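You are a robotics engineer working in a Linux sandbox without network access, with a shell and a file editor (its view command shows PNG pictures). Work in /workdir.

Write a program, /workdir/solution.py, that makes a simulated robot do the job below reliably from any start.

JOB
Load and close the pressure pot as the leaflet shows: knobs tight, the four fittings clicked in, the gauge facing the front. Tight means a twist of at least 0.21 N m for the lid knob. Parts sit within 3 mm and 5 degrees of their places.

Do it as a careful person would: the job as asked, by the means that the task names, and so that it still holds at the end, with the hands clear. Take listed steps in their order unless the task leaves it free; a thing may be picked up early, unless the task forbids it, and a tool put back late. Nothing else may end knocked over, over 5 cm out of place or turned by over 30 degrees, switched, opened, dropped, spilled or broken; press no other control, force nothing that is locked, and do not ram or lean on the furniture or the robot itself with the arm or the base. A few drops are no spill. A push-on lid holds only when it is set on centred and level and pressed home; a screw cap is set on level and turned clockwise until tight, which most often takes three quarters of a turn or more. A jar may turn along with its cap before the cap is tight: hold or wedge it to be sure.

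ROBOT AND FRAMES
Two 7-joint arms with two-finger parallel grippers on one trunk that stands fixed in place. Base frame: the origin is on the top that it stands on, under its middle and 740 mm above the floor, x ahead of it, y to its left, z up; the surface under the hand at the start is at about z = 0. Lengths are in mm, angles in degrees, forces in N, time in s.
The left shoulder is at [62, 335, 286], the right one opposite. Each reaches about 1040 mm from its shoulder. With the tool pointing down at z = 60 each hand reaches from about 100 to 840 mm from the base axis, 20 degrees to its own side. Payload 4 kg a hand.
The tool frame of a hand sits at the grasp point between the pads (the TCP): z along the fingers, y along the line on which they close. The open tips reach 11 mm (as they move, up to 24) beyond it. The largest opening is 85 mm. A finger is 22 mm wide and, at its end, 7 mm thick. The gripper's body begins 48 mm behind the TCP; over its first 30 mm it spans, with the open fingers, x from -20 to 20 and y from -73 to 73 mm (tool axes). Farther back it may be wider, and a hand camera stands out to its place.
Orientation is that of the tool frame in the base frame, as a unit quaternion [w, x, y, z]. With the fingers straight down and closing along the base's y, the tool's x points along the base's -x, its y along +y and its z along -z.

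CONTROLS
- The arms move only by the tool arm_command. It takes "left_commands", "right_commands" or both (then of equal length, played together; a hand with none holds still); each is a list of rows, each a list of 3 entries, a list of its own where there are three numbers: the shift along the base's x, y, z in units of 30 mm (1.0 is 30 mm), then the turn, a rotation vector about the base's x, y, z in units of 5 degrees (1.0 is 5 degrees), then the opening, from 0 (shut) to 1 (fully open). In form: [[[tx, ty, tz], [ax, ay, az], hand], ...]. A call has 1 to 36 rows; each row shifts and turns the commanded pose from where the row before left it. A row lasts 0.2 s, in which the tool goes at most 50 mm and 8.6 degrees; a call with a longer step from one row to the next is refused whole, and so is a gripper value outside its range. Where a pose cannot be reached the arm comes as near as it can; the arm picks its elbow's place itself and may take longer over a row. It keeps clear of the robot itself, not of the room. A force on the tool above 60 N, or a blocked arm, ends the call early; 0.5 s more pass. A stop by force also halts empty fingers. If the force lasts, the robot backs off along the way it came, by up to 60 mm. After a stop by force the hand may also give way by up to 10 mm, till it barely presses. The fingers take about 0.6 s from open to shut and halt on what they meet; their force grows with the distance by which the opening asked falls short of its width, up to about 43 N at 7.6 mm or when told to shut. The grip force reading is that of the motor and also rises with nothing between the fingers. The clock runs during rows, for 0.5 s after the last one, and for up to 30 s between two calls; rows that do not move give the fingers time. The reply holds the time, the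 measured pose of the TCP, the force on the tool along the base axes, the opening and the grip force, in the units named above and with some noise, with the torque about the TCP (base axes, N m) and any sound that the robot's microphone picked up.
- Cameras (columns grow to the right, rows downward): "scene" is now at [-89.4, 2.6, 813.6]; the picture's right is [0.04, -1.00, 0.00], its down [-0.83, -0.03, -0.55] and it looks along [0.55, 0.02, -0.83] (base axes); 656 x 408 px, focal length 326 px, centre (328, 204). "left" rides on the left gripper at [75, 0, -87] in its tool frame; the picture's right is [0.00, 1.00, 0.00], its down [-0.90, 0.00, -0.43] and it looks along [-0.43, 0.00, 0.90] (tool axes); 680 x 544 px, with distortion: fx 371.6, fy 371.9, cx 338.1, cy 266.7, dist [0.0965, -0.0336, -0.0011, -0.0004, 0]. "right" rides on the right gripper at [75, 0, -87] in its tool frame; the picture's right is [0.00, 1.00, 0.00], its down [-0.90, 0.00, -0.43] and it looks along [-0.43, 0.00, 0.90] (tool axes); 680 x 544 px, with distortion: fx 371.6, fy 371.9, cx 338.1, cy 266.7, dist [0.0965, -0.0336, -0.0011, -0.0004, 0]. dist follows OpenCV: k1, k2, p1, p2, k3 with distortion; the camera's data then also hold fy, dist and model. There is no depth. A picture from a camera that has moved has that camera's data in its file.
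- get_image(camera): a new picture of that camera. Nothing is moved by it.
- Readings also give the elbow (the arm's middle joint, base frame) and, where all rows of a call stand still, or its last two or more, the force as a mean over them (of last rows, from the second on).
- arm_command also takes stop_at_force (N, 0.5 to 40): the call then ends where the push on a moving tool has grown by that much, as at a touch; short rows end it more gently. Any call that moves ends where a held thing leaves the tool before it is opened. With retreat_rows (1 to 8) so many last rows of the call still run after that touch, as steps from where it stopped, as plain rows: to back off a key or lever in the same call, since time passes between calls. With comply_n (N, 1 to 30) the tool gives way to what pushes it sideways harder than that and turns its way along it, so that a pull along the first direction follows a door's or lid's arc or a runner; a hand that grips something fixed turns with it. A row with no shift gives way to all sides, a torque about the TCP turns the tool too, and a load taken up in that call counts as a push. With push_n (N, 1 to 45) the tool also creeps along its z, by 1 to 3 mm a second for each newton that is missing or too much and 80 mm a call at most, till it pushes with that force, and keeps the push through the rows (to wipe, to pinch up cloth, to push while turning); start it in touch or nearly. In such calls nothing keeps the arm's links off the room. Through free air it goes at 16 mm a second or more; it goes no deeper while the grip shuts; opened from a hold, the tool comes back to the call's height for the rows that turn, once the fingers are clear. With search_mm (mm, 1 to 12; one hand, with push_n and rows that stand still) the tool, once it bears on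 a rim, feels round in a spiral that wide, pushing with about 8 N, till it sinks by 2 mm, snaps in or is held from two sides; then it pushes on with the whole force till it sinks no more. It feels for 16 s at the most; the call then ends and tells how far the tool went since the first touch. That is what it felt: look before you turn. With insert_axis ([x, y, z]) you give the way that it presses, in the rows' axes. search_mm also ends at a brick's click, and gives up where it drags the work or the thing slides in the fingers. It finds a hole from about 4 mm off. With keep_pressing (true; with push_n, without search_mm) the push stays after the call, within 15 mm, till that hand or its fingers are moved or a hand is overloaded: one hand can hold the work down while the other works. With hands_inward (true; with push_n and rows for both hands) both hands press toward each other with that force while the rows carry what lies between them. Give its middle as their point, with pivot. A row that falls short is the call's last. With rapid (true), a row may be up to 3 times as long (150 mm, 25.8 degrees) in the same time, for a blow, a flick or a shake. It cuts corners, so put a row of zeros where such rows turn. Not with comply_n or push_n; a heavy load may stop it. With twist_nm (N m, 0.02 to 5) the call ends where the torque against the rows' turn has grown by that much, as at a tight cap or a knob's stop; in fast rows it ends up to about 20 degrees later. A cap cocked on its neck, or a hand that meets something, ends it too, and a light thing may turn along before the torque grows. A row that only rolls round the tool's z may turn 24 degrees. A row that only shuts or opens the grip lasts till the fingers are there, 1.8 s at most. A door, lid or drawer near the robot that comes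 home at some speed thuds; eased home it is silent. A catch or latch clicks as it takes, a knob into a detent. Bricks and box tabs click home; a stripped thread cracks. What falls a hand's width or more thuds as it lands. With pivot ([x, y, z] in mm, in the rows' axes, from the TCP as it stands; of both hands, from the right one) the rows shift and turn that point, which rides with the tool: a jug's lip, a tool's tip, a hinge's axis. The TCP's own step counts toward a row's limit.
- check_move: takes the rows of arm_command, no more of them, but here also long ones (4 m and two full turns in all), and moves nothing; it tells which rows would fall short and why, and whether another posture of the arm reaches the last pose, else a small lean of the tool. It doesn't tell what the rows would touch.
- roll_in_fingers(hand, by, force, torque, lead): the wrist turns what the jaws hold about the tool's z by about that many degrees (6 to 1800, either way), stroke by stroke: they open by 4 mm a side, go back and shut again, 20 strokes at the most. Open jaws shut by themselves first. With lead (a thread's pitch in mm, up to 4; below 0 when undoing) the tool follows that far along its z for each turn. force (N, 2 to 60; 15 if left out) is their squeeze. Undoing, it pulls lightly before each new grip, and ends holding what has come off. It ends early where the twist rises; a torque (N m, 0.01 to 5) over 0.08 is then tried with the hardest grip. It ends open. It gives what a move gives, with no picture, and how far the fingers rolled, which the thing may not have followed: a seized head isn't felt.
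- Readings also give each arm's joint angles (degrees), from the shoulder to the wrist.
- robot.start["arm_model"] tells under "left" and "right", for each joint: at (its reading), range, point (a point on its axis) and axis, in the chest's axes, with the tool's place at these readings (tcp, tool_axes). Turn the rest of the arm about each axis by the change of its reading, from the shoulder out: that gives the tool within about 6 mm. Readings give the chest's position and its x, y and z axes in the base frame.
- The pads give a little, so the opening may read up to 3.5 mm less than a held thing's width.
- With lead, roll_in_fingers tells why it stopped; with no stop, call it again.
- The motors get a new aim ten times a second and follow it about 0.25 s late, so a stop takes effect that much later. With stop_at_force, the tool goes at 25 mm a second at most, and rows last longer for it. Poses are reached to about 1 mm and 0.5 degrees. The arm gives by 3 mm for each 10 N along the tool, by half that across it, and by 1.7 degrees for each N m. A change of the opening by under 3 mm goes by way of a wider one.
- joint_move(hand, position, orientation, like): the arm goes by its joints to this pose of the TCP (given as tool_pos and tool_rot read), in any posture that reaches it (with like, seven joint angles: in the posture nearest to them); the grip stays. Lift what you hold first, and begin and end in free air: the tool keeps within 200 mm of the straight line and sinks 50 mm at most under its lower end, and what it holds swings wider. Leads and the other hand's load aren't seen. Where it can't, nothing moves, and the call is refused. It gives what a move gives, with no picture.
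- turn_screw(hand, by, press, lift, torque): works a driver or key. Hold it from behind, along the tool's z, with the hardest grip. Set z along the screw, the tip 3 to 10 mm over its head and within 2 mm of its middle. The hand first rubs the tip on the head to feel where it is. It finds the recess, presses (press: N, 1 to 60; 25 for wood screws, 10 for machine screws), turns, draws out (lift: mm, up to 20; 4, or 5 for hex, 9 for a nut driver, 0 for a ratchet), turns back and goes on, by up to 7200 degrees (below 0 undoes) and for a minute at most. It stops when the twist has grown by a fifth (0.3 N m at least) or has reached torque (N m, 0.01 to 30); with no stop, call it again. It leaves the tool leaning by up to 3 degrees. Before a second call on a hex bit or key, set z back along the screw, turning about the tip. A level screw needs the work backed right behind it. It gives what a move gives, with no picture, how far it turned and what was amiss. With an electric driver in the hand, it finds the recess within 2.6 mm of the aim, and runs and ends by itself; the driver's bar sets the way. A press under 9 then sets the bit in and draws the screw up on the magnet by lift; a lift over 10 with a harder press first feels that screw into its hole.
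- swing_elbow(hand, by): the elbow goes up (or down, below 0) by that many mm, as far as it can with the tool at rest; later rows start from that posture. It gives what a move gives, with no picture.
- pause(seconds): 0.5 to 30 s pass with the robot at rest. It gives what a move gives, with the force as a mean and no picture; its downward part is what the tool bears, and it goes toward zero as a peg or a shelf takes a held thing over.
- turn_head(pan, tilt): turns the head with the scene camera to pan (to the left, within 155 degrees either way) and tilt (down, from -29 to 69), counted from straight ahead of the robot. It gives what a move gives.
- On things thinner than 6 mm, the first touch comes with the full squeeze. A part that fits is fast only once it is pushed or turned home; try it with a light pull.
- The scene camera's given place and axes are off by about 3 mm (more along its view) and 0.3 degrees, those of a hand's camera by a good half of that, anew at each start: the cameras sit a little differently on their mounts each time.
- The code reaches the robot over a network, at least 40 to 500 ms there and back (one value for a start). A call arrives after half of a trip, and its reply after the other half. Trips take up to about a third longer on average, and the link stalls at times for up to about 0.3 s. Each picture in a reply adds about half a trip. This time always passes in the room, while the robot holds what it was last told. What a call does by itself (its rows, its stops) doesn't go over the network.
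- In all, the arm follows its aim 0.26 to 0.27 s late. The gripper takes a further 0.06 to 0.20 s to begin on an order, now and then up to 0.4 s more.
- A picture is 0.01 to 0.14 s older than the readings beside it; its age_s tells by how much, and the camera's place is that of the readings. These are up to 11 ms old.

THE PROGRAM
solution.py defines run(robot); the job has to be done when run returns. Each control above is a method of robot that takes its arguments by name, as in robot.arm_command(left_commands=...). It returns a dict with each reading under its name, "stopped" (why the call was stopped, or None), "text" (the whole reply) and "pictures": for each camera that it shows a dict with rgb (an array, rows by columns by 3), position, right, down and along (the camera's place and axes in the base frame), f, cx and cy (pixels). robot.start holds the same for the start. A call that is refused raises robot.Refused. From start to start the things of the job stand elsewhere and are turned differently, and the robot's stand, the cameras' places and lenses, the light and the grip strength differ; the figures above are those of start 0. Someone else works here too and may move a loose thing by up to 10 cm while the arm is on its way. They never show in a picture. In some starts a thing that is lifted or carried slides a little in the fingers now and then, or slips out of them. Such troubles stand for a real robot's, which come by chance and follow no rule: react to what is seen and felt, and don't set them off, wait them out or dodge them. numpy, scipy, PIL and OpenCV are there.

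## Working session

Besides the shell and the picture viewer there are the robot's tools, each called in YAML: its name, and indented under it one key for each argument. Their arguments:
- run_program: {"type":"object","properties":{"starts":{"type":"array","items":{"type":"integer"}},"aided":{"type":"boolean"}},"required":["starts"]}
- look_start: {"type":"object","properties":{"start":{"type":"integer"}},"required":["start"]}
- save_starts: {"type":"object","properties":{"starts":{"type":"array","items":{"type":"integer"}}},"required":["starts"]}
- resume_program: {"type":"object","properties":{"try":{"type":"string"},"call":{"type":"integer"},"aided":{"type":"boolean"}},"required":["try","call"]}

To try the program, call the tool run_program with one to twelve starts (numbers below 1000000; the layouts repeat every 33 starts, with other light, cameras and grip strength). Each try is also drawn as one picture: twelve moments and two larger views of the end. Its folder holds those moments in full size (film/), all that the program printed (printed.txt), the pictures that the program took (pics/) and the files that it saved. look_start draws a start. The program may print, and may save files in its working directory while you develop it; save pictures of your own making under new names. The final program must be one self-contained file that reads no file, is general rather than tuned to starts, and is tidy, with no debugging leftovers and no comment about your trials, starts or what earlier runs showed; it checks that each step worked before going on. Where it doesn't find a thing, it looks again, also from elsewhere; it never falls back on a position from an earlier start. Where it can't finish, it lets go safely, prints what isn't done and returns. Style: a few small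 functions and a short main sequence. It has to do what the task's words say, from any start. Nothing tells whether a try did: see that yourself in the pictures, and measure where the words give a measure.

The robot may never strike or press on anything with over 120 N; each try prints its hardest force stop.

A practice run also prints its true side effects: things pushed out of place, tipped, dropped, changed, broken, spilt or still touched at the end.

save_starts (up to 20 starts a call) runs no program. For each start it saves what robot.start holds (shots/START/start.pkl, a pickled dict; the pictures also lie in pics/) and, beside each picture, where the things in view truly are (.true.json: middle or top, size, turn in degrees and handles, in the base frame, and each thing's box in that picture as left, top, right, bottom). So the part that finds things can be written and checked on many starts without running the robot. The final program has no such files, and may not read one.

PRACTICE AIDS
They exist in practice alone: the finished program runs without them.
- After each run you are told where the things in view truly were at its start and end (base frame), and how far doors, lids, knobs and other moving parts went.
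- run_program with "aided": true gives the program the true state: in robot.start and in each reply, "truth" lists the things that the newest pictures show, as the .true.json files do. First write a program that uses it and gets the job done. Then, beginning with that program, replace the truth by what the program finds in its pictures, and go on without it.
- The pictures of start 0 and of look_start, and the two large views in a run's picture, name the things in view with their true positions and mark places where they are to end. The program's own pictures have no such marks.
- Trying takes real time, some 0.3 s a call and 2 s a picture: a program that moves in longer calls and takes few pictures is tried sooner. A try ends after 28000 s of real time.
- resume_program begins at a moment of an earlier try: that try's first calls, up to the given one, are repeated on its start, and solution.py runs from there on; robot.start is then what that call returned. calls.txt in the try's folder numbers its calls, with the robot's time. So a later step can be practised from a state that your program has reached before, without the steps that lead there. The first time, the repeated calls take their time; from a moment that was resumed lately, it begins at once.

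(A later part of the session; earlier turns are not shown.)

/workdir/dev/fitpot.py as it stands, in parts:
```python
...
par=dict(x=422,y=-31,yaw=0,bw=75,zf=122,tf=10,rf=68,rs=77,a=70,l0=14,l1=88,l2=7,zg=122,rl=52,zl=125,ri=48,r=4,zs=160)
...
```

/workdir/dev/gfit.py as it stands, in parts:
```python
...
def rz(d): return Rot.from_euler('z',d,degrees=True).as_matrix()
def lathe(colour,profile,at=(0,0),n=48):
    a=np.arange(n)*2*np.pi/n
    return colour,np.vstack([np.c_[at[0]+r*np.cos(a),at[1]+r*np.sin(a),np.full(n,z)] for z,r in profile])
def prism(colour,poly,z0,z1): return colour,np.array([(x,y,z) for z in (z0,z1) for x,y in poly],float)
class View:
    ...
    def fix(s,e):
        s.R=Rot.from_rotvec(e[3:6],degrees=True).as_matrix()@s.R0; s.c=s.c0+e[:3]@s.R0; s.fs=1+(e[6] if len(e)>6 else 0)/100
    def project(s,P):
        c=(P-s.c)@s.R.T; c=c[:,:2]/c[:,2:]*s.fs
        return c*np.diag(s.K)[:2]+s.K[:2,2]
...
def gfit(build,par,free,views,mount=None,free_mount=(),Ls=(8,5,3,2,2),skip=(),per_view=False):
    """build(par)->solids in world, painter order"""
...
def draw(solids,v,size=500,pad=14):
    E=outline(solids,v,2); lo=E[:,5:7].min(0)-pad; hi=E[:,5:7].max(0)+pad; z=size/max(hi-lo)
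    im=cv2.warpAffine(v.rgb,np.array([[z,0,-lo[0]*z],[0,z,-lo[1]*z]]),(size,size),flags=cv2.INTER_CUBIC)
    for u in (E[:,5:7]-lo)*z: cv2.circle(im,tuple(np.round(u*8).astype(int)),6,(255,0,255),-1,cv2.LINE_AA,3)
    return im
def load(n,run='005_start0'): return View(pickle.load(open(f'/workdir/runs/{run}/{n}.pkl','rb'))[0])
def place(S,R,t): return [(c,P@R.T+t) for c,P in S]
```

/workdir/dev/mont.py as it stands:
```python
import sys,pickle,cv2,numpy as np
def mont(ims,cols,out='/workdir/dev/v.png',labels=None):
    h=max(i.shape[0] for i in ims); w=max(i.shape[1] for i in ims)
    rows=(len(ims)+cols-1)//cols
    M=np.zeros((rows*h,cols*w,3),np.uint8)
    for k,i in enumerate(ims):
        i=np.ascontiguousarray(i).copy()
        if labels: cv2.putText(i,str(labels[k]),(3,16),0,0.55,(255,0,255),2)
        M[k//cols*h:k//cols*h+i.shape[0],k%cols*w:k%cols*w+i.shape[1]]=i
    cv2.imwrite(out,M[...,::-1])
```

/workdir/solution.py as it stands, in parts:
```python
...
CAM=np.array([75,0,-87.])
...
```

View /workdir/dev/v.png

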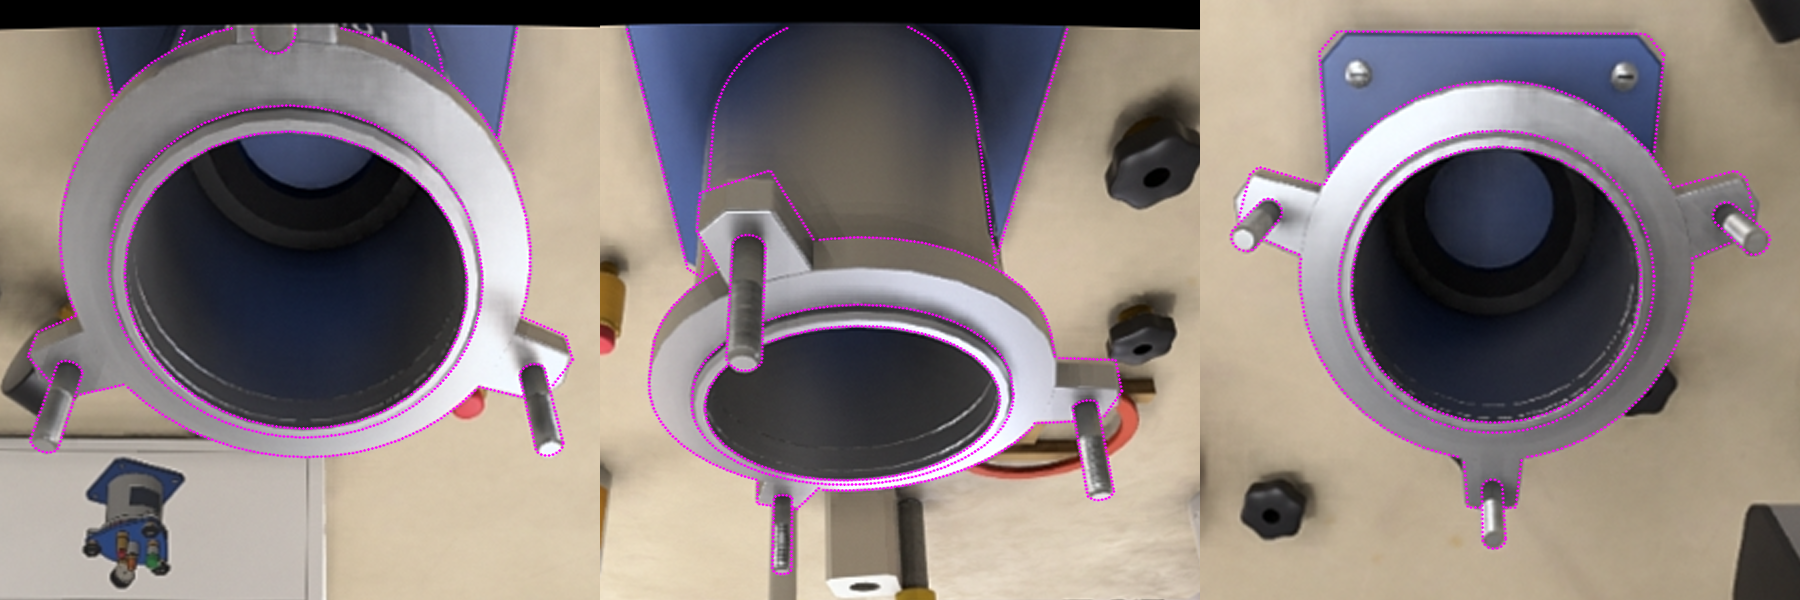

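```bash
cd /workdir
cat > dev/lib1.py <<'E'
import numpy as np, cv2, time, pickle
from scipy.spatial.transform import Rotation as Rot
def quat2R(q): return Rot.from_quat([q[1],q[2],q[3],q[0]]).as_matrix()
def R2quat(R):
    q=Rot.from_matrix(R).as_quat(); return [float(q[3]),float(q[0]),float(q[1]),float(q[2])]
def rot(axis,deg): return Rot.from_euler(axis,deg,degrees=True).as_matrix()
DOWN=np.diag([-1.,1,-1]); CAM=np.array([75,0,-87.])
def down(yaw=0,lean=0): return rot('z',yaw)@rot('y',lean)@DOWN
def tip(w): return np.sqrt(57.15**2-(w/2-6)**2)-33
class Arm:
    def __init__(s,robot,side):
        s.r=robot; s.side=side; s.read(robot.start); s.g=min(1,s.width/85) if s.rep[side+'_grip_force']<10 else 0; s.sg=1 if side=='left' else -1
        s.S=np.array([60,330*s.sg,286.])
    def read(s,rep):
        s.rep=rep; s.p=np.array(rep[s.side+'_tool_pos']); s.R=quat2R(rep[s.side+'_tool_rot']); s.width=rep[s.side+'_grip_width']
        s.f=np.array(rep[s.side+'_wrist_force']); s.t=np.array(rep[s.side+'_torque']); s.q=rep[s.side+'_joint angles']
        return rep
    def say(s,tag):
        skip=('left_','right_','chest','head','time','truth','left joints','right joints')
        print(f'{tag}: t={s.rep["time"]} p={s.p} f={s.f} tq={s.t} w={s.width} gf={s.rep[s.side+"_grip_force"]}',[l for l in s.rep['text'].split('\n') if not l.startswith(skip)])
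    def posture(s,p,R):
        W=p-309.5*R[:,2]-s.S; d=np.linalg.norm(W); az=np.degrees(np.arctan2(W[1],W[0]))
        j4=np.degrees(np.arccos(np.clip((d*d-421**2-314**2)/(2*421*314),-1,1)))
        j2=np.degrees(np.arctan2(np.hypot(W[0],W[1]),W[2])-np.arctan2(314*np.sin(np.radians(j4)),421+314*np.cos(np.radians(j4))))
        a,b,c=Rot.from_matrix((rot('z',az)@rot('y',j2+j4)).T@R@rot('z',180)).as_euler('ZYZ',degrees=True)
        if abs(a)>90: a,b,c=a-np.sign(a)*180,-b,c-np.sign(c)*180
        return [float(x) for x in (-s.sg*az,j2,0,j4,s.sg*a,b,s.sg*c)]
    def cmd(s,rows,**k):
        return s.read(s.r.arm_command(**{s.side+'_commands':rows},**k))
    def go(s,p=None,R=None,g=None,step=30,turn=8,hold=0,**k):
        p=s.p if p is None else np.array(p,float); R=s.R if R is None else R
        if g is not None: s.g=g
        d=p-s.p; w=Rot.from_matrix(R@s.R.T).as_rotvec(degrees=True)
        n=int(max(1,np.ceil(np.linalg.norm(d)/step),np.ceil(np.linalg.norm(w)/turn)))
        rows=[[(d/n/30).tolist(),(w/n/5).tolist(),s.g]]*n+[[[0,0,0],[0,0,0],s.g]]*hold
        for i in range(0,len(rows),36):
            rep=s.cmd(rows[i:i+36],**k)
            if rep['stopped']: s.say('STOP'); break
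        return rep
    def grip(s,g,n=1):
        s.g=g; return s.cmd([[[0,0,0],[0,0,0],g]]*n)
    def fly(s,p,R):
        p=np.array(p,float); q=s.posture(p,R)
        s.read(s.r.joint_move(hand=s.side,position=p.tolist(),orientation=R2quat(R),like=q))
        if np.abs(np.array(s.q)-q).max()>15 or np.linalg.norm(s.p-p)>2: print('fly',np.round(q),s.q,p,s.p)
    def pic(s): return s.r.get_image(camera=s.side)['pictures'][s.side]
    def snap(s,name,other=None):
        pic=s.pic(); pickle.dump((pic,s.p,s.R,s.width,other and (other.p,other.R,other.width)),open(name+'.pkl','wb'))
def view_pose(target,dist,yaw,off,roll=0):
    d=rot('z',yaw)@np.array([np.sin(np.radians(off)),0,-np.cos(np.radians(off))])
    R=down(yaw,-(off-13)); R=Rot.from_rotvec(d*np.radians(roll)).as_matrix()@R
    return np.array(target,float)-d*dist-R@CAM,R
E
cat dev/lib1.py > solution.py; cat >> solution.py <<'E'
def show(H,O,name,xy,ztip,w,yaw,length,off=0,lift=330):
    """pick, show to the other camera, put back"""
    p=np.array([xy[0],xy[1],ztip+tip(w)]); R=down(yaw)
    H.fly([p[0],p[1],lift],R); H.go(p+[0,0,50],R,g=min(1,(w+22)/85)); H.go(p,R,step=10); H.go(p,R); H.say(name+' at')
    H.snap(name+'_pre'); H.grip(0); H.say(name+' grip'); H.snap(name+'_held0')
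    H.go(p+[0,0,20],R,step=5); H.go([p[0],p[1],lift],R,hold=3); H.say(name+' lifted')
    q=np.array([420,0,300+length/2+15.])
    for i,y in enumerate((90,180)):
        H.fly(q,down(H.sg*y)); H.go(q,down(H.sg*y),hold=1); O.snap(f'{name}_side{i}',H)
    H.snap(name+'_held1')
    H.fly([p[0],p[1],lift],R); H.go(p+[0,0,150 if length>140 else 30],R); H.go(p+[0,0,150 if length>140 else 30],R);  H.go(p,R,step=5,stop_at_force=6); H.say(name+' back')
    H.grip(min(1,(w+22)/85)); H.go([p[0],p[1],lift],R)
def run(robot):
    L=Arm(robot,'left'); A=Arm(robot,'right')
    pot=np.array([420,-30,140.])
    A.fly([330,-480,420],down(-90))
    for i,(yaw,h,back) in enumerate([(0,260,-20),(90,230,30),(180,300,0),(270,230,30)]):
        R=down(yaw); L.fly(np.array([420,-30,h])+R[:,0]*back,R); L.say('fly'); L.snap(f'cal_left{i}')
    L.fly([330,300,400],down(90))
    p,R=view_pose([420,0,300],190,90,88,180); print(p,A.posture(p,R)); A.fly(p,R)
    show(L,A,'bottle',(627,276),98,32,90,113)
    show(L,A,'strainer',(353,336),88,32,60,95)
    show(L,A,'knob',(255,85),8,32,12+90+30,23)
    show(L,A,'valve',(536,44),26,18,45,48)
    show(L,A,'tube',(456,200),150,16,90,156,lift=360)
    L.fly([330,400,400],down(90)); A.fly([330,-400,420],down(-90))
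    p,R=view_pose([420,0,300],190,-90,88,180); L.fly(p,R)
    show(A,L,'reg',(565,-288),33,26,0,52,lift=330)
    show(A,L,'gauge',(515,-150),40,22,129-180,68)
    show(A,L,'lid',(293.5,-302),33,22,-90,30)
E
```

```text
(no output)
```

run_program:
  starts: [0]

```text
start 0: the program crashed; ended at 38 s after 11 calls; force stops 0; side effects: none; picture: runs/007_start0/film.png
truly, at the start (base frame, mm): sealant bottle middle [627.0, 276.0, 57.0], turned 41.0 degrees; neck strainer middle [353.0, 336.0, 50.0], turned 161.0 degrees; lid seal middle [281.0, 193.0, 16.0], turned -90.0 degrees; pot lid middle [294.0, -287.0, 31.0], turned 178.0 degrees; lid knob middle [255.0, 85.0, 12.0], turned 12.0 degrees; lid knob middle [333.0, -107.0, 12.0], turned 6.0 degrees; lid knob middle [297.0, -28.0, 12.0], turned -56.0 degrees; dip tube middle [456.0, 200.0, 90.0], turned -58.0 degrees; pressure gauge middle [515.0, -150.0, 34.0], turned 129.0 degrees; safety valve middle [536.0, 44.0, 24.0], turned 148.0 degrees; air regulator middle [565.0, -288.0, 26.0], turned -20.0 degrees; fittings rack middle [485.0, -270.0, 13.0], turned -90.0 degrees; lid rest middle [331.0, -274.0, 6.0], turned -120.0 degrees; leaflet middle [697.0, -237.0, 133.0], turned -90.0 degrees; strainer rack middle [396.0, 315.0, 43.0], turned -78.0 degrees; tube stand middle [456.0, 200.0, 70.0], turned -58.0 degrees
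truly, at the end (base frame, mm): sealant bottle middle [627.0, 276.0, 57.0], turned 41.0 degrees; neck strainer middle [353.0, 336.0, 50.0], turned 161.0 degrees; lid seal middle [281.0, 193.0, 16.0], turned -90.0 degrees; pot lid middle [294.0, -287.0, 31.0], turned 178.0 degrees; lid knob middle [255.0, 85.0, 12.0], turned 12.0 degrees; lid knob middle [333.0, -107.0, 12.0], turned 6.0 degrees; lid knob middle [297.0, -28.0, 12.0], turned -56.0 degrees; dip tube middle [456.0, 200.0, 90.0], turned -58.0 degrees; pressure gauge middle [515.0, -150.0, 34.0], turned 129.0 degrees; safety valve middle [536.0, 44.0, 24.0], turned 148.0 degrees; air regulator middle [565.0, -288.0, 26.0], turned -20.0 degrees; strainer rack middle [396.0, 315.0, 43.0], turned -78.0 degrees; tube stand middle [456.0, 200.0, 70.0], turned -58.0 degrees; seal rest middle [281.0, 193.0, 6.0], turned -90.0 degrees
fly: t=5.7 p=[440.  -29.8 259.7] f=[-0.2 -0.2 -0.1] tq=[-0.02 -0.04  0.01] w=85.3 gf=0.1 []
fly: t=12.3 p=[420.4 -59.5 230.3] f=[0.1 0.1 0.7] tq=[-0.02 -0.01  0.01] w=85.3 gf=0.2 []
fly: t=18.5 p=[420.  -29.6 300.4] f=[-0.8  0.   0. ] tq=[ 0.02 -0.01 -0.01] w=85.3 gf=0.0 []
fly: t=24.6 p=[4.201e+02 3.000e-01 2.300e+02] f=[ 0.3 -0.6  0.2] tq=[-0.02 -0.01 -0.02] w=85.3 gf=0.1 []
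[420.         -90.17201752 249.60924821] [-10.07838110659097, 58.734547309920806, 0.0, 120.2101397097969, -80.1253764957637, 101.18283224169085, 178.94086129499752]
Traceback (most recent call last):
  File "solution.py", line 72, in run
    p,R=view_pose([420,0,300],190,90,88,180); print(p,A.posture(p,R)); A.fly(p,R)
                                                                       ~~~~~^^^^^
  File "solution.py", line 44, in fly
    s.read(s.r.joint_move(hand=s.side,position=p.tolist(),orientation=R2quat(R),like=q))
           ~~~~~~~~~~~~~~^^^^^^^^^^^^^^^^^^^^^^^^^^^^^^^^^^^^^^^^^^^^^^^^^^^^^^^^^^^^^^
Refused: it found no way there; nothing moved
```

```bash
cd /workdir; python3 - <<'E'
s=open('solution.py').read()
s=s.replace("q=np.array([420,0,300+length/2+15.])","q=np.array([500,100*H.sg,350+length/2+15.])")
s=s.replace("enumerate((90,180))","enumerate((65,155))")
s=s.replace("p,R=view_pose([420,0,300],190,90,88,180); print(p,A.posture(p,R)); A.fly(p,R)","p,R=view_pose([500,100,350],220,65,80,110); print(p,A.posture(p,R)); A.fly(p,R)")
s=s.replace("p,R=view_pose([420,0,300],190,-90,88,180)","p,R=view_pose([500,-100,350],220,-65,80,-110)")
open('solution.py','w').write(s)
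exec(open('dev/lib1.py').read())
class F: pass
a=Arm.__new__(Arm); a.sg=-1; a.S=np.array([60,-330,286.])
for roll in (0,90,110,150,180,-90,-150):
    p,R=view_pose([500,100,350],220,65,80,roll); print(roll,p.round(),np.round(a.posture(p,R)))
E
```

```text
0 [455.   3. 423.] [ 15.   2.   0. 119. -88.  45. -68.]
90 [499. -28. 371.] [  0.  25.   0. 116.  87. -75.  48.]
110 [495. -30. 353.] [ -0.  30.   0. 120.  82. -79.  38.]
150 [472. -24. 325.] [  2.  36.   0. 132.  69. -87.  18.]
180 [447. -14. 318.] [  8.  38.   0. 142.  57. -93.   0.]
-90 [402.  17. 371.] [ 35.   7.   0. 147.  20. -55. -97.]
-150 [423.  -2. 325.] [ 18.  35.   0. 150.  41. -96. -26.]
```

run_program:
  starts: [0]

```text
start 0: the program ran to its end; ended at 463 s after 190 calls; force stops 0; side effects: none; picture: runs/008_start0/film.png
truly, at the start (base frame, mm): sealant bottle middle [627.0, 276.0, 57.0], turned 41.0 degrees; neck strainer middle [353.0, 336.0, 50.0], turned 161.0 degrees; lid seal middle [281.0, 193.0, 16.0], turned -90.0 degrees; pot lid middle [294.0, -287.0, 31.0], turned 178.0 degrees; lid knob middle [255.0, 85.0, 12.0], turned 12.0 degrees; lid knob middle [333.0, -107.0, 12.0], turned 6.0 degrees; lid knob middle [297.0, -28.0, 12.0], turned -56.0 degrees; dip tube middle [456.0, 200.0, 90.0], turned -58.0 degrees; pressure gauge middle [515.0, -150.0, 34.0], turned 129.0 degrees; safety valve middle [536.0, 44.0, 24.0], turned 148.0 degrees; air regulator middle [565.0, -288.0, 26.0], turned -20.0 degrees; fittings rack middle [485.0, -270.0, 13.0], turned -90.0 degrees; lid rest middle [331.0, -274.0, 6.0], turned -120.0 degrees; leaflet middle [697.0, -237.0, 133.0], turned -90.0 degrees; strainer rack middle [396.0, 315.0, 43.0], turned -78.0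 degrees; tube stand middle [456.0, 200.0, 70.0], turned -58.0 degrees
truly, at the end (base frame, mm): sealant bottle middle [627.0, 275.0, 57.0], turned 41.0 degrees; neck strainer middle [352.0, 334.0, 50.0], turned 161.0 degrees; lid seal middle [281.0, 193.0, 16.0], turned -90.0 degrees; pot lid middle [295.0, -285.0, 31.0], turned 177.0 degrees; lid knob middle [255.0, 85.0, 12.0], turned 12.0 degrees; lid knob middle [333.0, -107.0, 12.0], turned 6.0 degrees; lid knob middle [297.0, -28.0, 12.0], turned -56.0 degrees; dip tube middle [456.0, 199.0, 90.0], turned -58.0 degrees; pressure gauge middle [514.0, -149.0, 34.0], turned 129.0 degrees; air regulator middle [563.0, -288.0, 26.0], turned -21.0 degrees; lid rest middle [332.0, -274.0, 6.0], turned -120.0 degrees; tube stand middle [456.0, 200.0, 70.0], turned -58.0 degrees; fittings rack middle [485.0, -270.0, 13.0], turned -90.0 degrees; leaflet middle [697.0, -237.0, 133.0], turned -90.0 degrees; strainer rack middle [396.0, 315.0, 43.0], turned -78.0 degrees; seal rest middle [281.0, 193.0, 6.0], turned -90.0 degrees
ps so far: 1', 'stopped in row 12 (left hand): the arm was blocked (hand on the other arm); the commanded pose is now the measured one']
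fly [28. 26.  0. 58.  0. 96. 87.] [31.3, 46.1, 0.0, 57.0, 4.7, 96.6, 88.6] [500. 100. 389.] [504.4  88.5 215.4]
valve back: t=238.5 p=[535.9  44.3  49.9] f=[-1.7  1.4  1.9] tq=[0.05 0.02 0.  ] w=19.5 gf=42.7 ['stops so far: 2']
STOP: t=243.3 p=[534.4  48.8 273. ] f=[-0.6 -0.6  0.4] tq=[ 0.09 -0.09 -0.07] w=39.9 gf=0.1 ['stops so far: 3', 'stopped in row 10 (left hand): the arm was blocked (hand on the other arm); the commanded pose is now the measured one']
tube at: t=251.1 p=[455.5 199.9 174.6] f=[ 0.2 -0.3 -0.6] tq=[-0.02  0.   -0.02] w=38.3 gf=0.0 ['stops so far: 3']
tube grip: t=253.3 p=[455.5 200.  174.4] f=[0.3 0.1 0.5] tq=[0.01 0.02 0.03] w=15.7 gf=43.0 ['stops so far: 3']
tube lifted: t=258.4 p=[455.9 199.6 360.2] f=[-0.2 -1.1 -0.5] tq=[ 0.04  0.   -0.02] w=15.7 gf=43.0 ['stops so far: 3']
tube back: t=286.2 p=[456.3 198.5 174.2] f=[-1.4  1.4  3.2] tq=[0.09 0.04 0.04] w=15.7 gf=42.3 ['stops so far: 3']
reg at: t=324.4 p=[ 565.6 -287.3   57.2] f=[-0.3  0.1  0.4] tq=[-0.01  0.    0.  ] w=47.9 gf=0.0 ['stops so far: 3']
reg grip: t=326.6 p=[ 565.6 -287.7   57.3] f=[ 0.1 -0.3 -0.7] tq=[-0.03 -0.04 -0.02] w=25.5 gf=42.8 ['stops so far: 3']
reg lifted: t=332.3 p=[ 564.6 -288.   329.7] f=[-0.8 -0.5  1.2] tq=[-0.01  0.02 -0.02] w=25.5 gf=42.5 ['stops so far: 3']
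reg back: t=364.0 p=[ 563.7 -287.    57.4] f=[0.  0.  1.1] tq=[ 0.02  0.   -0.01] w=25.5 gf=42.8 ['stops so far: 3']
gauge at: t=378.2 p=[ 515.9 -150.4   63.2] f=[-0.1  0.4  0. ] tq=[0.02 0.02 0.01] w=43.7 gf=0.2 ['stops so far: 3']
gauge grip: t=380.9 p=[ 515.8 -149.9   63.4] f=[-1.1  0.5  0.6] tq=[ 0.    0.01 -0.01] w=22.1 gf=43.1 ['stops so far: 3']
gauge lifted: t=386.9 p=[ 516.6 -148.8  330.7] f=[-0.2 -0.3 -0.8] tq=[-0.03 -0.01  0.06] w=22.1 gf=42.8 ['stops so far: 3']
gauge back: t=411.9 p=[ 514.6 -149.9   63.3] f=[-0.4  0.4  0.8] tq=[-0.02  0.04 -0.01] w=22.1 gf=42.4 ['stops so far: 3']
lid at: t=425.2 p=[ 293.9 -302.6   56.7] f=[-0.3 -0.1  0. ] tq=[-0.01 -0.01 -0.01] w=43.7 gf=0.0 ['stops so far: 3']
lid grip: t=427.4 p=[ 293.9 -302.6   56.6] f=[ 0.2 -0.4 -0.1] tq=[ 0.01 -0.04 -0.01] w=26.0 gf=42.7 ['stops so far: 3']
lid lifted: t=433.4 p=[ 294.6 -301.2  329.6] f=[-0.6 -0.9 -4. ] tq=[-0.03 -0.01  0.  ] w=26.0 gf=43.1 ['stops so far: 3']
lid back: t=458.6 p=[ 294.2 -301.4   57.9] f=[ 0.4 -0.1 -4.4] tq=[-0.04  0.03  0.02] w=26.0 gf=43.3 ['stops so far: 3']
```

```bash
cd /workdir/dev; cut -c1-170 ../runs/008_start0/printed.txt | grep -E "grip|lifted|STOP" | head -12; cat > fitcal.py <<'E'
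from fitpot import *
par.update({'x': 419.7, 'y': -30.64, 'yaw': 0.11, 'bw': 74.48, 'zf': 127.72, 'tf': 10.12, 'rf': 65.6, 'rs': 77.91, 'a': 69.96, 'l0': 11.07, 'l1': 86.65, 'l2': 9.11, 'zg': 127.86, 'rl': 52.08, 'zl': 131.4, 'ri': 47.91, 'r': 3.89, 'zs': 160.68})
V=[load(f'cal_left{i}','008_start0') for i in range(4)]
gfit(pot,par,['x','y','yaw'],V,None,range(6),skip=['x'])
E
python3 fitcal.py; cat > side.py <<'E'
from gfit import *
ML=None
def side(name,i,mount,zr=(-10,110),hw=35,s=5):
    pic,p,R,w,(op,oR,ow)=pickle.load(open(f'/workdir/runs/008_start0/{name}_side{i}.pkl','rb'))
    v=View(pic); v.fix(np.array(mount)); d=v.c-op; ax=np.cross(oR[:,2],d); ax/=np.linalg.norm(ax)
    a,z=np.meshgrid(np.arange(-hw,hw,1/s),np.arange(*zr,1/s))
    uv=v.project(op+a.reshape(-1,1)*ax+z.reshape(-1,1)*oR[:,2]).reshape(*a.shape,2).astype(np.float32)
    im=cv2.remap(v.rgb,uv[...,0],uv[...,1],cv2.INTER_CUBIC); im=np.clip((im/255.)**.7*255,0,255).astype(np.uint8)
    for zz in range(-(-zr[0]//5)*5,zr[1],5):
        y=int((zz-zr[0])*s); cv2.line(im,(0,y),(14 if zz%10 else 24,y),(255,0,255))
        if zz%10==0: cv2.putText(im,str(zz),(26,y+4),0,.4,(255,0,255))
        for aa in range(-30,31,5): cv2.circle(im,(int((aa+hw)*s),y),1 if zz%10==0 and aa%10==0 else 0,(255,0,255),-1)
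    return im
E
```

```text
bottle grip: t=58.5 p=[627.6 275.9 121.6] f=[-0.8  0.4 -0.4] tq=[ 0.   -0.01 -0.03] w=31.9 gf=42.3 []
bottle lifted: t=63.8 p=[626.7 275.9 331.6] f=[ 0.3 -0.1 -3.2] tq=[-0.01  0.    0.01] w=31.9 gf=42.5 []
strainer grip: t=102.9 p=[353.4 336.2 111.9] f=[ 0.7  0.2 -0.3] tq=[ 0.02 -0.03 -0.01] w=33.0 gf=42.1 []
strainer lifted: t=108.3 p=[352.1 337.  328.8] f=[-0.4  0.  -0.8] tq=[-0.02  0.    0.  ] w=33.0 gf=42.2 []
knob grip: t=154.9 p=[255.5  85.3  31.9] f=[-0.3 -0.4  0. ] tq=[0.01 0.01 0.01] w=36.2 gf=42.3 []
knob lifted: t=160.9 p=[254.7  86.1 331. ] f=[ 1.2  0.3 -0.2] tq=[-0.02 -0.02 -0.01] w=36.2 gf=43.2 []
valve grip: t=205.2 p=[536.8  44.   50. ] f=[-0.4 -1.2  0.1] tq=[-0.01  0.01  0.  ] w=19.5 gf=43.2 []
STOP: t=211.6 p=[531.6  51.2 248.6] f=[-1.1 -0.6 -2. ] tq=[-0.04  0.08 -0.02] w=19.5 gf=42.8 ['stops so far: 1', 'stopped in row 12 (left hand): the arm was blocked (hand
valve lifted: t=211.6 p=[531.6  51.2 248.6] f=[-1.1 -0.6 -2. ] tq=[-0.04  0.08 -0.02] w=19.5 gf=42.8 ['stops so far: 1', 'stopped in row 12 (left hand): the arm was block
STOP: t=243.3 p=[534.4  48.8 273. ] f=[-0.6 -0.6  0.4] tq=[ 0.09 -0.09 -0.07] w=39.9 gf=0.1 ['stops so far: 3', 'stopped in row 10 (left hand): the arm was blocked (hand 
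tube grip: t=253.3 p=[455.5 200.  174.4] f=[0.3 0.1 0.5] tq=[0.01 0.02 0.03] w=15.7 gf=43.0 ['stops so far: 3']
tube lifted: t=258.4 p=[455.9 199.6 360.2] f=[-0.2 -1.1 -0.5] tq=[ 0.04  0.   -0.02] w=15.7 gf=43.0 ['stops so far: 3']
{'x': 419.8, 'y': -29.12, 'yaw': -0.29} mount [ 0.48 -0.47  1.14  0.19  0.1  -0.32  0.  ] med res 0.24 2293
```

```bash
cd /workdir/dev; python3 -c "
from side import *
mR=[2.03,.5,-2.11,-.03,-.23,.17]; mL=[0.48,-0.47,1.14,0.19,0.1,-0.32]
ims=[side('bottle',1,mR,(0,130)),side('strainer',1,mR,(0,130)),side('tube',1,mR,(0,190),25,3.4),side('knob',1,mR,(-10,50),25,7),side('knob',0,mR,(-10,50),25,7),side('reg',1,mL,(-10,70),22,8),side('gauge',1,mL,(-10,75),25,7),side('gauge',0,mL,(-10,75),25,7),side('lid',1,mL,(-10,75),25,7),side('lid',0,mL,(-10,75),25,7)]
mont(ims,5)
"
```

```text
(no output)
```

View /workdir/dev/v.png

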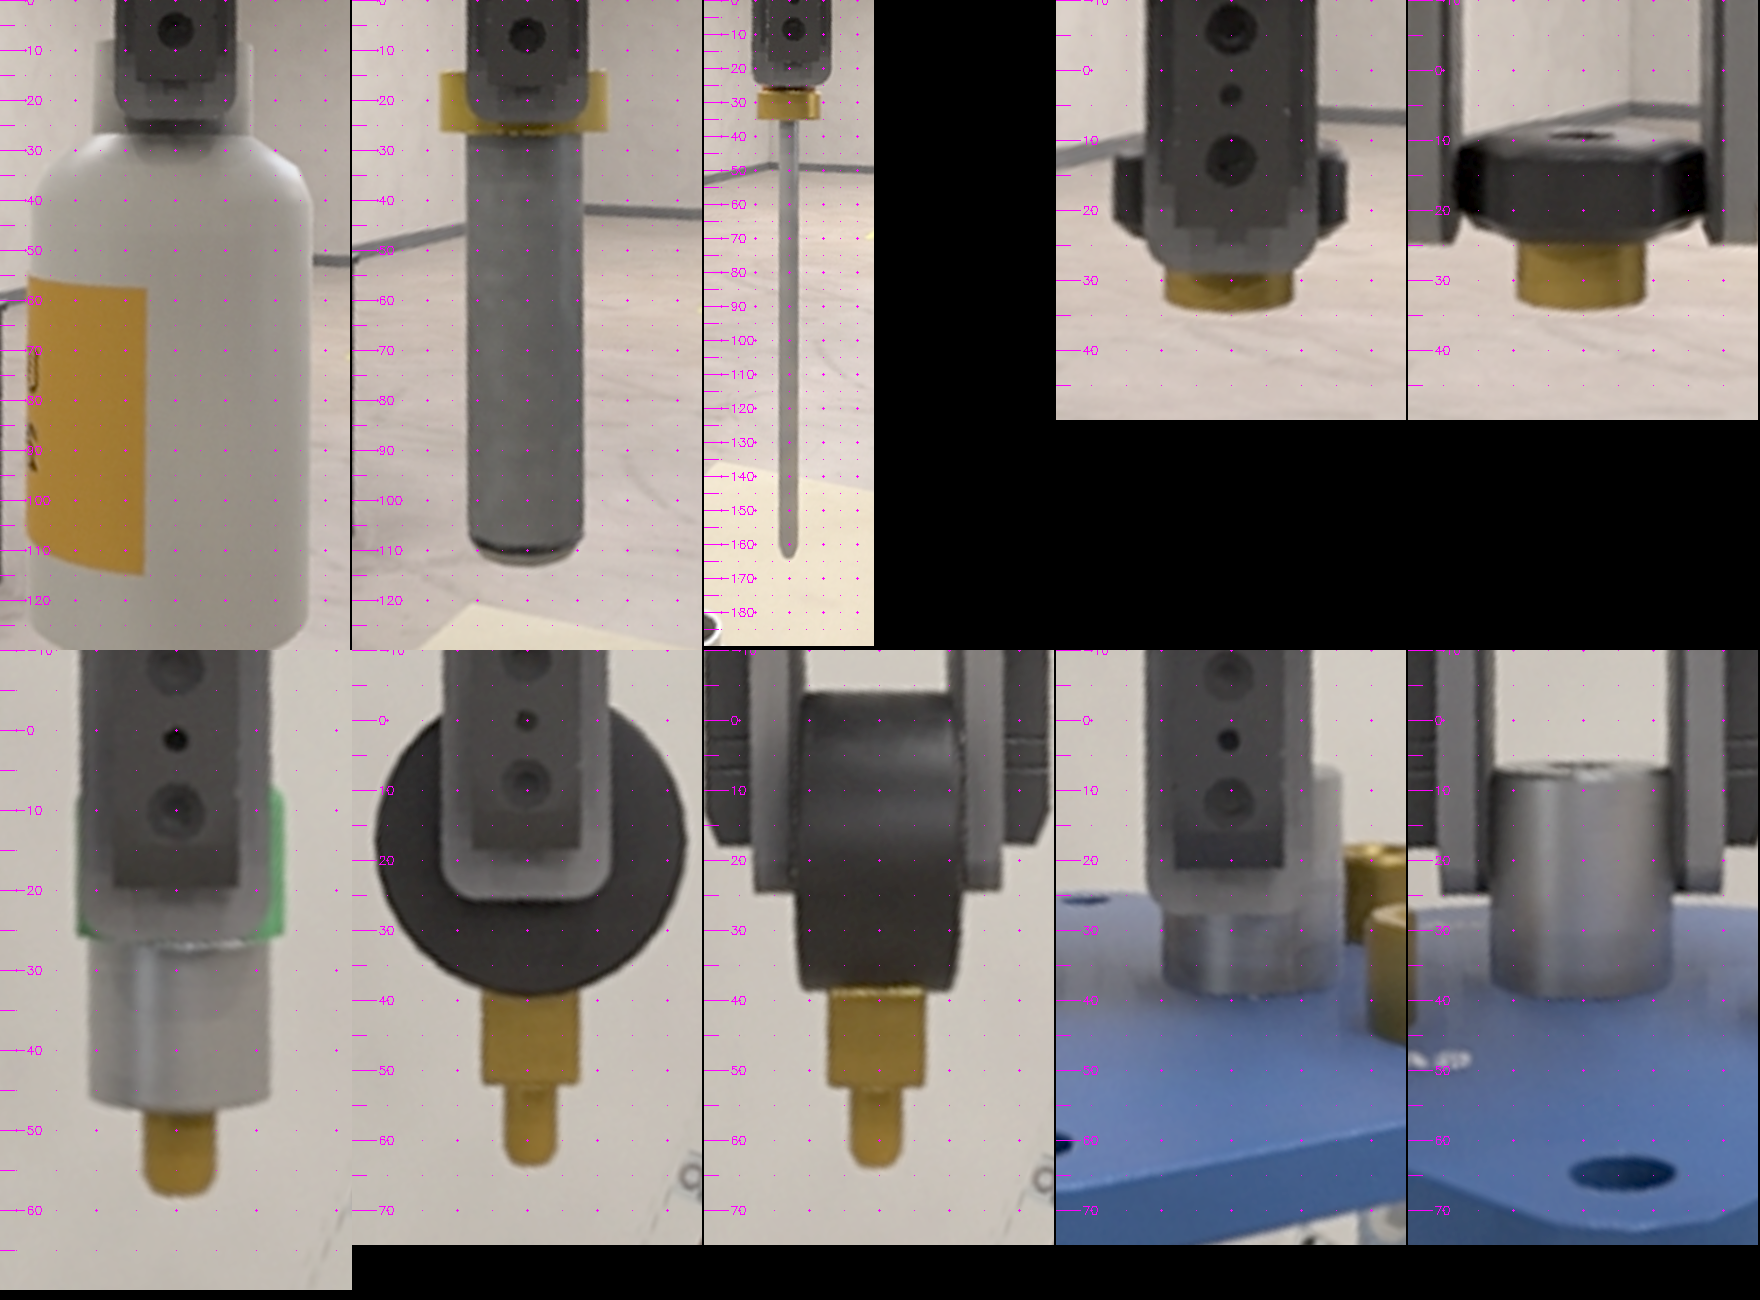

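```bash
cd /workdir/dev; cat > fitparts.py <<'E'
from gfit import *
mR=[2.03,.5,-2.11,-.03,-.23,.17,0]; mL=[0.48,-0.47,1.14,0.19,0.1,-0.32,0]
ims=[]
def arc(c,r,n=24): return [(c[0]+r*np.cos(a),c[1]+r*np.sin(a)) for a in np.arange(n)*2*np.pi/n]
def lid(p):
    st=[(p['rs']*np.cos(np.radians(a)),p['rs']*np.sin(np.radians(a))) for a in (180,70,-70)]
    S=[prism('blue',arc((0,0),p['R'],48)+sum([arc(s,p['re']) for s in st],[]),0,p['t'])]
    S+=[lathe('hole',[(p['t'],p['rh'])],s) for s in st]
    for n in 'asg':
        at=(p[n+'x'],p[n+'y']); S+=[lathe('brass',[(p['t'],p[n+'r']),(p['zs'],p[n+'r'])],at)]
    S+=[lathe('grey',[(p['t'],p['rb']),(p['zb'],p['rb'])])]
    return place(S,rz(p['yaw']),[p['x'],p['y'],12])
par=dict(x=293.5,y=-300,yaw=-92,rs=78,R=66,re=12,t=8,rh=5,ax=-23,ay=33,ar=11,sx=-23,sy=-33,sr=11,gx=40,gy=0,gr=10,zs=20,rb=13,zb=38)
V=[load(f'lid{i}') for i in range(4)]
par,_=gfit(lid,par,['x','y','yaw'],V,mR); par,_=gfit(lid,par,list(par),V,mR); ims+=[draw(lid(par),V[0]),draw(lid(par),V[2])]
def seal(p):
    return place([lathe('red',[(0,p['R']),(7,p['R'])]),lathe('h',[(7,p['r'])])],np.eye(3),[p['x'],p['y'],12])
V=[load('seal0')]; par,_=gfit(seal,dict(x=281,y=193,R=63,r=53),list('xyRr'),V,mL)
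def valve(p):
    return place([lathe('brass',[(0,p['rs']-1.5),(2,p['rs']),(12,p['rs'])]),lathe('b2',[(12,p['rb']),(p['zb'],p['rb'])]),lathe('red',[(p['zb'],p['rc']),(46.5,p['rc']),(48,p['rc']-1.5)])],np.eye(3),[p['x'],p['y'],0])
V=[load(f'pot{i}') for i in (0,2,3,4)]; par,_=gfit(valve,dict(x=536,y=44,rs=5.5,rb=10,zb=40,rc=8),['x','y','rs','rb','zb','rc'],V,mR,Ls=(4,3,2)); ims+=[draw(valve(par),V[2],pad=6)]
def knob(p):
    a=np.arange(96)*2*np.pi/96; r=p['r']+p['a']*np.cos(6*a); o=np.c_[r*np.cos(a),r*np.sin(a)]
    return place([lathe('brass',[(0,9),(9,9)]),('black',np.vstack([np.c_[o*s,np.full(96,z)] for z,s in ((9,.85),(11,1),(20,1),(23,.85))]))],rz(p['yaw']),[p['x'],p['y'],0])
V=[load('knob0')]; par,_=gfit(knob,dict(x=297,y=-28,yaw=-56+90,r=17,a=1.5),['x','y','yaw','r'],V,mR); ims+=[draw(knob(par),V[0],pad=6)]
V=[load('valve_held0','008_start0')]; V[0].fix(np.array(mL)); ims+=[draw(valve(dict(x=536,y=44,rs=5.5,rb=10,zb=40,rc=8)),V[0],pad=40)]
def leaf(p):
    return place([('white',np.array([(x,y,z) for y in (-p['w'],p['w']) for x,z in ((0,p['z0']),(p['d'],p['h']))]))],np.eye(3),[p['x'],p['y'],0])
import json
def lp(f):
    d=json.load(open(f+'.json')); d['rgb']=cv2.imread(f+'.png')[...,::-1].copy(); return View(d)
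V=[lp('/workdir/runs/004_start0/pics/002_right'),lp('/workdir/runs/004_start0/pics/000_right'),lp('/workdir/runs/004_start0/pics/000_scene'),load('pot1')]
par,_=gfit(leaf,dict(x=601,y=-237,w=210,z0=2,d=125,h=265),['x','d','h','w'],V,mR,Ls=(12,8,5,3)); ims+=[draw(leaf(par),V[2])]
mont(ims,3)
E
python3 fitparts.py
```

```text
{'x': 293.61, 'y': -299.92, 'yaw': -92.29} mount [ 2.03  0.5  -2.11 -0.03 -0.23  0.17  0.  ] med res 0.53 1525
{'x': 293.61, 'y': -299.92, 'yaw': -92.21, 'rs': 77.76, 'R': 65.6, 're': 12.81, 't': 7.68, 'rh': 4.83, 'ax': -23.11, 'ay': 32.8, 'ar': 10.58, 'sx': -23.21, 'sy': -33.27, 'sr': 11.03, 'gx': 40.88, 'gy': -0.17, 'gr': 10.27, 'zs': 21.25, 'rb': 12.88, 'zb': 36.96} mount [ 2.03  0.5  -2.11 -0.03 -0.23  0.17  0.  ] med res 0.24 1574
{'x': 280.38, 'y': 193.8, 'R': 62.86, 'r': 52.91} mount [ 0.48 -0.47  1.14  0.19  0.1  -0.32  0.  ] med res 0.16 408
{'x': 535.58, 'y': 43.63, 'rs': 5.77, 'rb': 9.84, 'zb': 39.99, 'rc': 7.63} mount [ 2.03  0.5  -2.11 -0.03 -0.23  0.17  0.  ] med res 0.18 154
{'x': 296.72, 'y': -28.37, 'yaw': 34.34, 'r': 16.45} mount [ 2.03  0.5  -2.11 -0.03 -0.23  0.17  0.  ] med res 0.28 84
{'x': 603.74, 'd': 143.55, 'h': 259.09, 'w': 211.22} mount [ 2.03  0.5  -2.11 -0.03 -0.23  0.17  0.  ] med res 0.45 736
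```

View /workdir/dev/v.png

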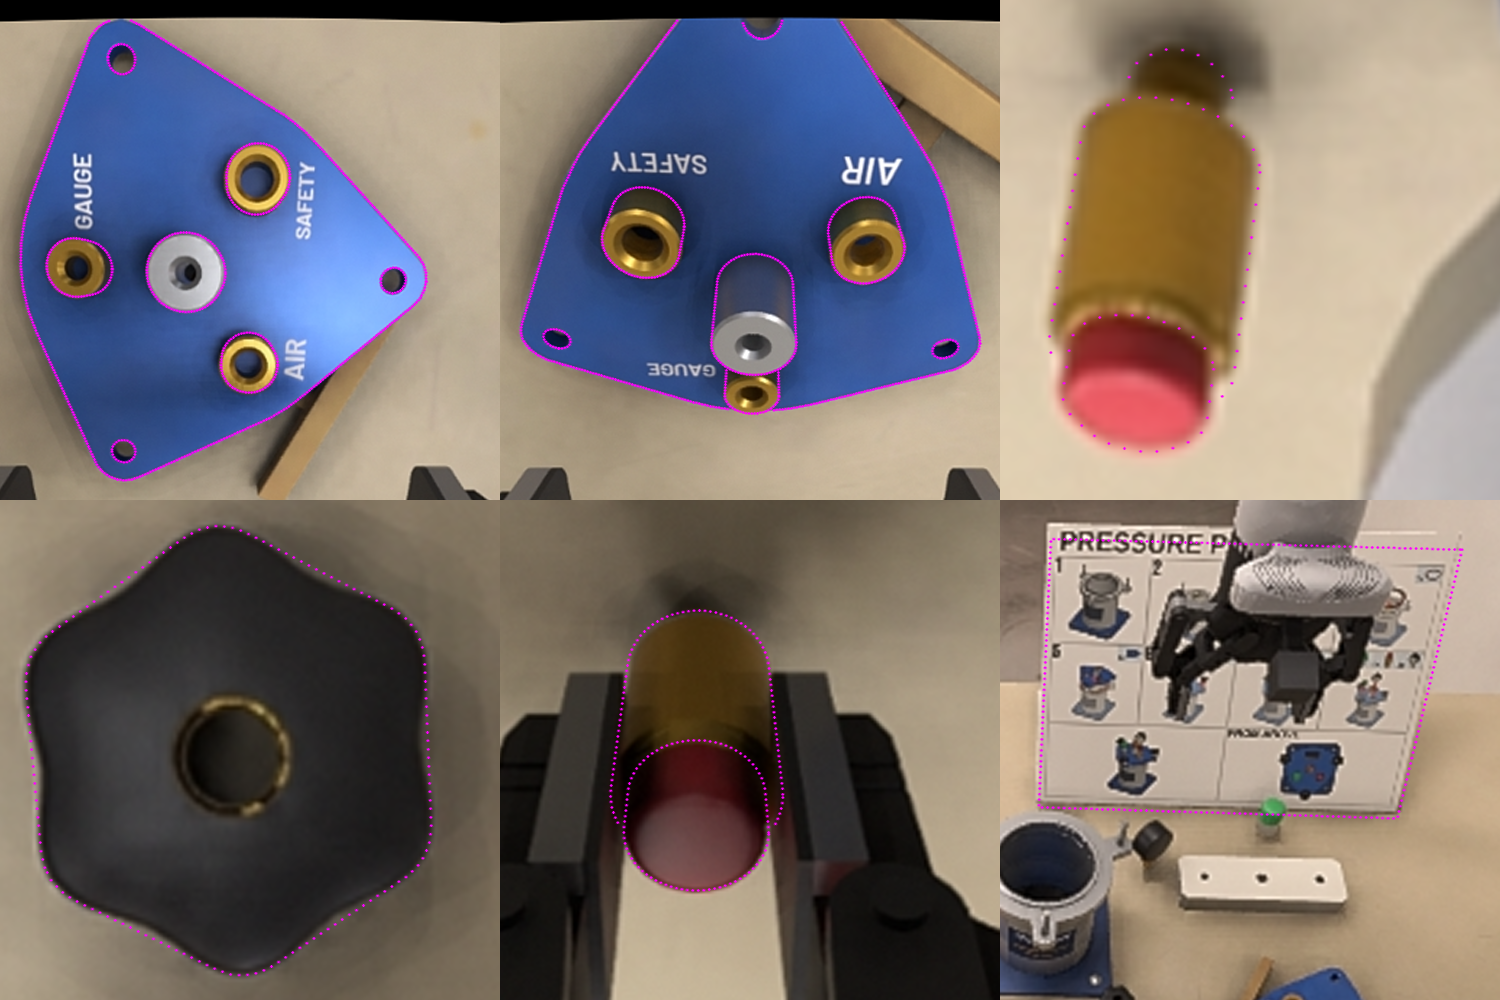

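```bash
cd /workdir
cat dev/lib1.py > solution.py; cat >> solution.py <<'E'
POT={'left':np.array([419.8,-29.1,0]),'right':np.array([419.7,-30.6,0])}
def tr(H,name):
    t=H.r.get_image(camera=H.side)['truth']; t=t['things'] if isinstance(t,dict) else t
    print('   truth',[(x['centre'],x['yaw'],x['tilt']) for x in t if name in x['name']])
def exact(H,p,R,**k):
    H.go(p,R,**k); H.go(p,R,hold=1)
def pick(H,name,xy,ztip,w,yaw,lift=300):
    p=np.array([xy[0],xy[1],ztip+tip(w)]); R=down(yaw)
    H.fly([p[0],p[1],lift],R); H.go(p+[0,0,40],R,g=min(1,(w+20)/85)); exact(H,p,R,step=10)
    H.grip(0); H.say(name+' grip'); z=H.p[2]
    H.go(p+[0,0,20],R,step=5); H.go([p[0],p[1],lift],R); return z
def over(H,off,z,yaw,lift=300):
    p=POT[H.side]+[off[0],off[1],z]; H.fly([p[0],p[1],lift],down(yaw)); exact(H,p,down(yaw)); H.say('over')
def lower(H,d,f=6):
    H.go(H.p-[0,0,d],step=3,stop_at_force=f); H.say('lowered')
def leave(H,w,name,lift=300):
    H.grip((w+14)/85); H.say('open'); H.go(H.p+[0,0,40],step=10); H.go([H.p[0],H.p[1],lift]); tr(H,name)
def still(H,n,**k): H.cmd([[[0,0,0],[0,0,0],H.g]]*n,**k)
def run(robot):
    L=Arm(robot,'left'); A=Arm(robot,'right')
    A.fly([330,-480,420],down(-90))
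    z=pick(L,'bottle',(627,276),98,32,90,330); over(L,(0,0),z+60,90,330); lower(L,60); leave(L,32,'bottle')
    z=pick(L,'strainer',(353,336),86,32,60,330); over(L,(0,0),z-3+126,90,330); lower(L,95); leave(L,32,'strainer')
    z=pick(L,'seal',(280.4,193.8+58),14,10,180); over(L,(0,58),z-12+140,180); L.snap('seal_over'); lower(L,14); leave(L,10,'seal')
    L.fly([330,400,400],down(90))
    z=pick(A,'lid',(293.6,-299.9),35,26,-92.2-90); over(A,(0,0),z-12+166,-90); A.snap('lid_over'); lower(A,35); leave(A,26,'lid')
    z=pick(A,'knob',(296.7,-28.4),9,32,34.3-120); over(A,(-78,0),z+165,-90); lower(A,25)
    A.snap('knob_on')
    for i in range(4):
        A.read(robot.roll_in_fingers(hand='right',by=720,force=20,torque=0.3,lead=1.25)); A.say('roll'); tr(A,'knob')
E
```

```text
(no output)
```

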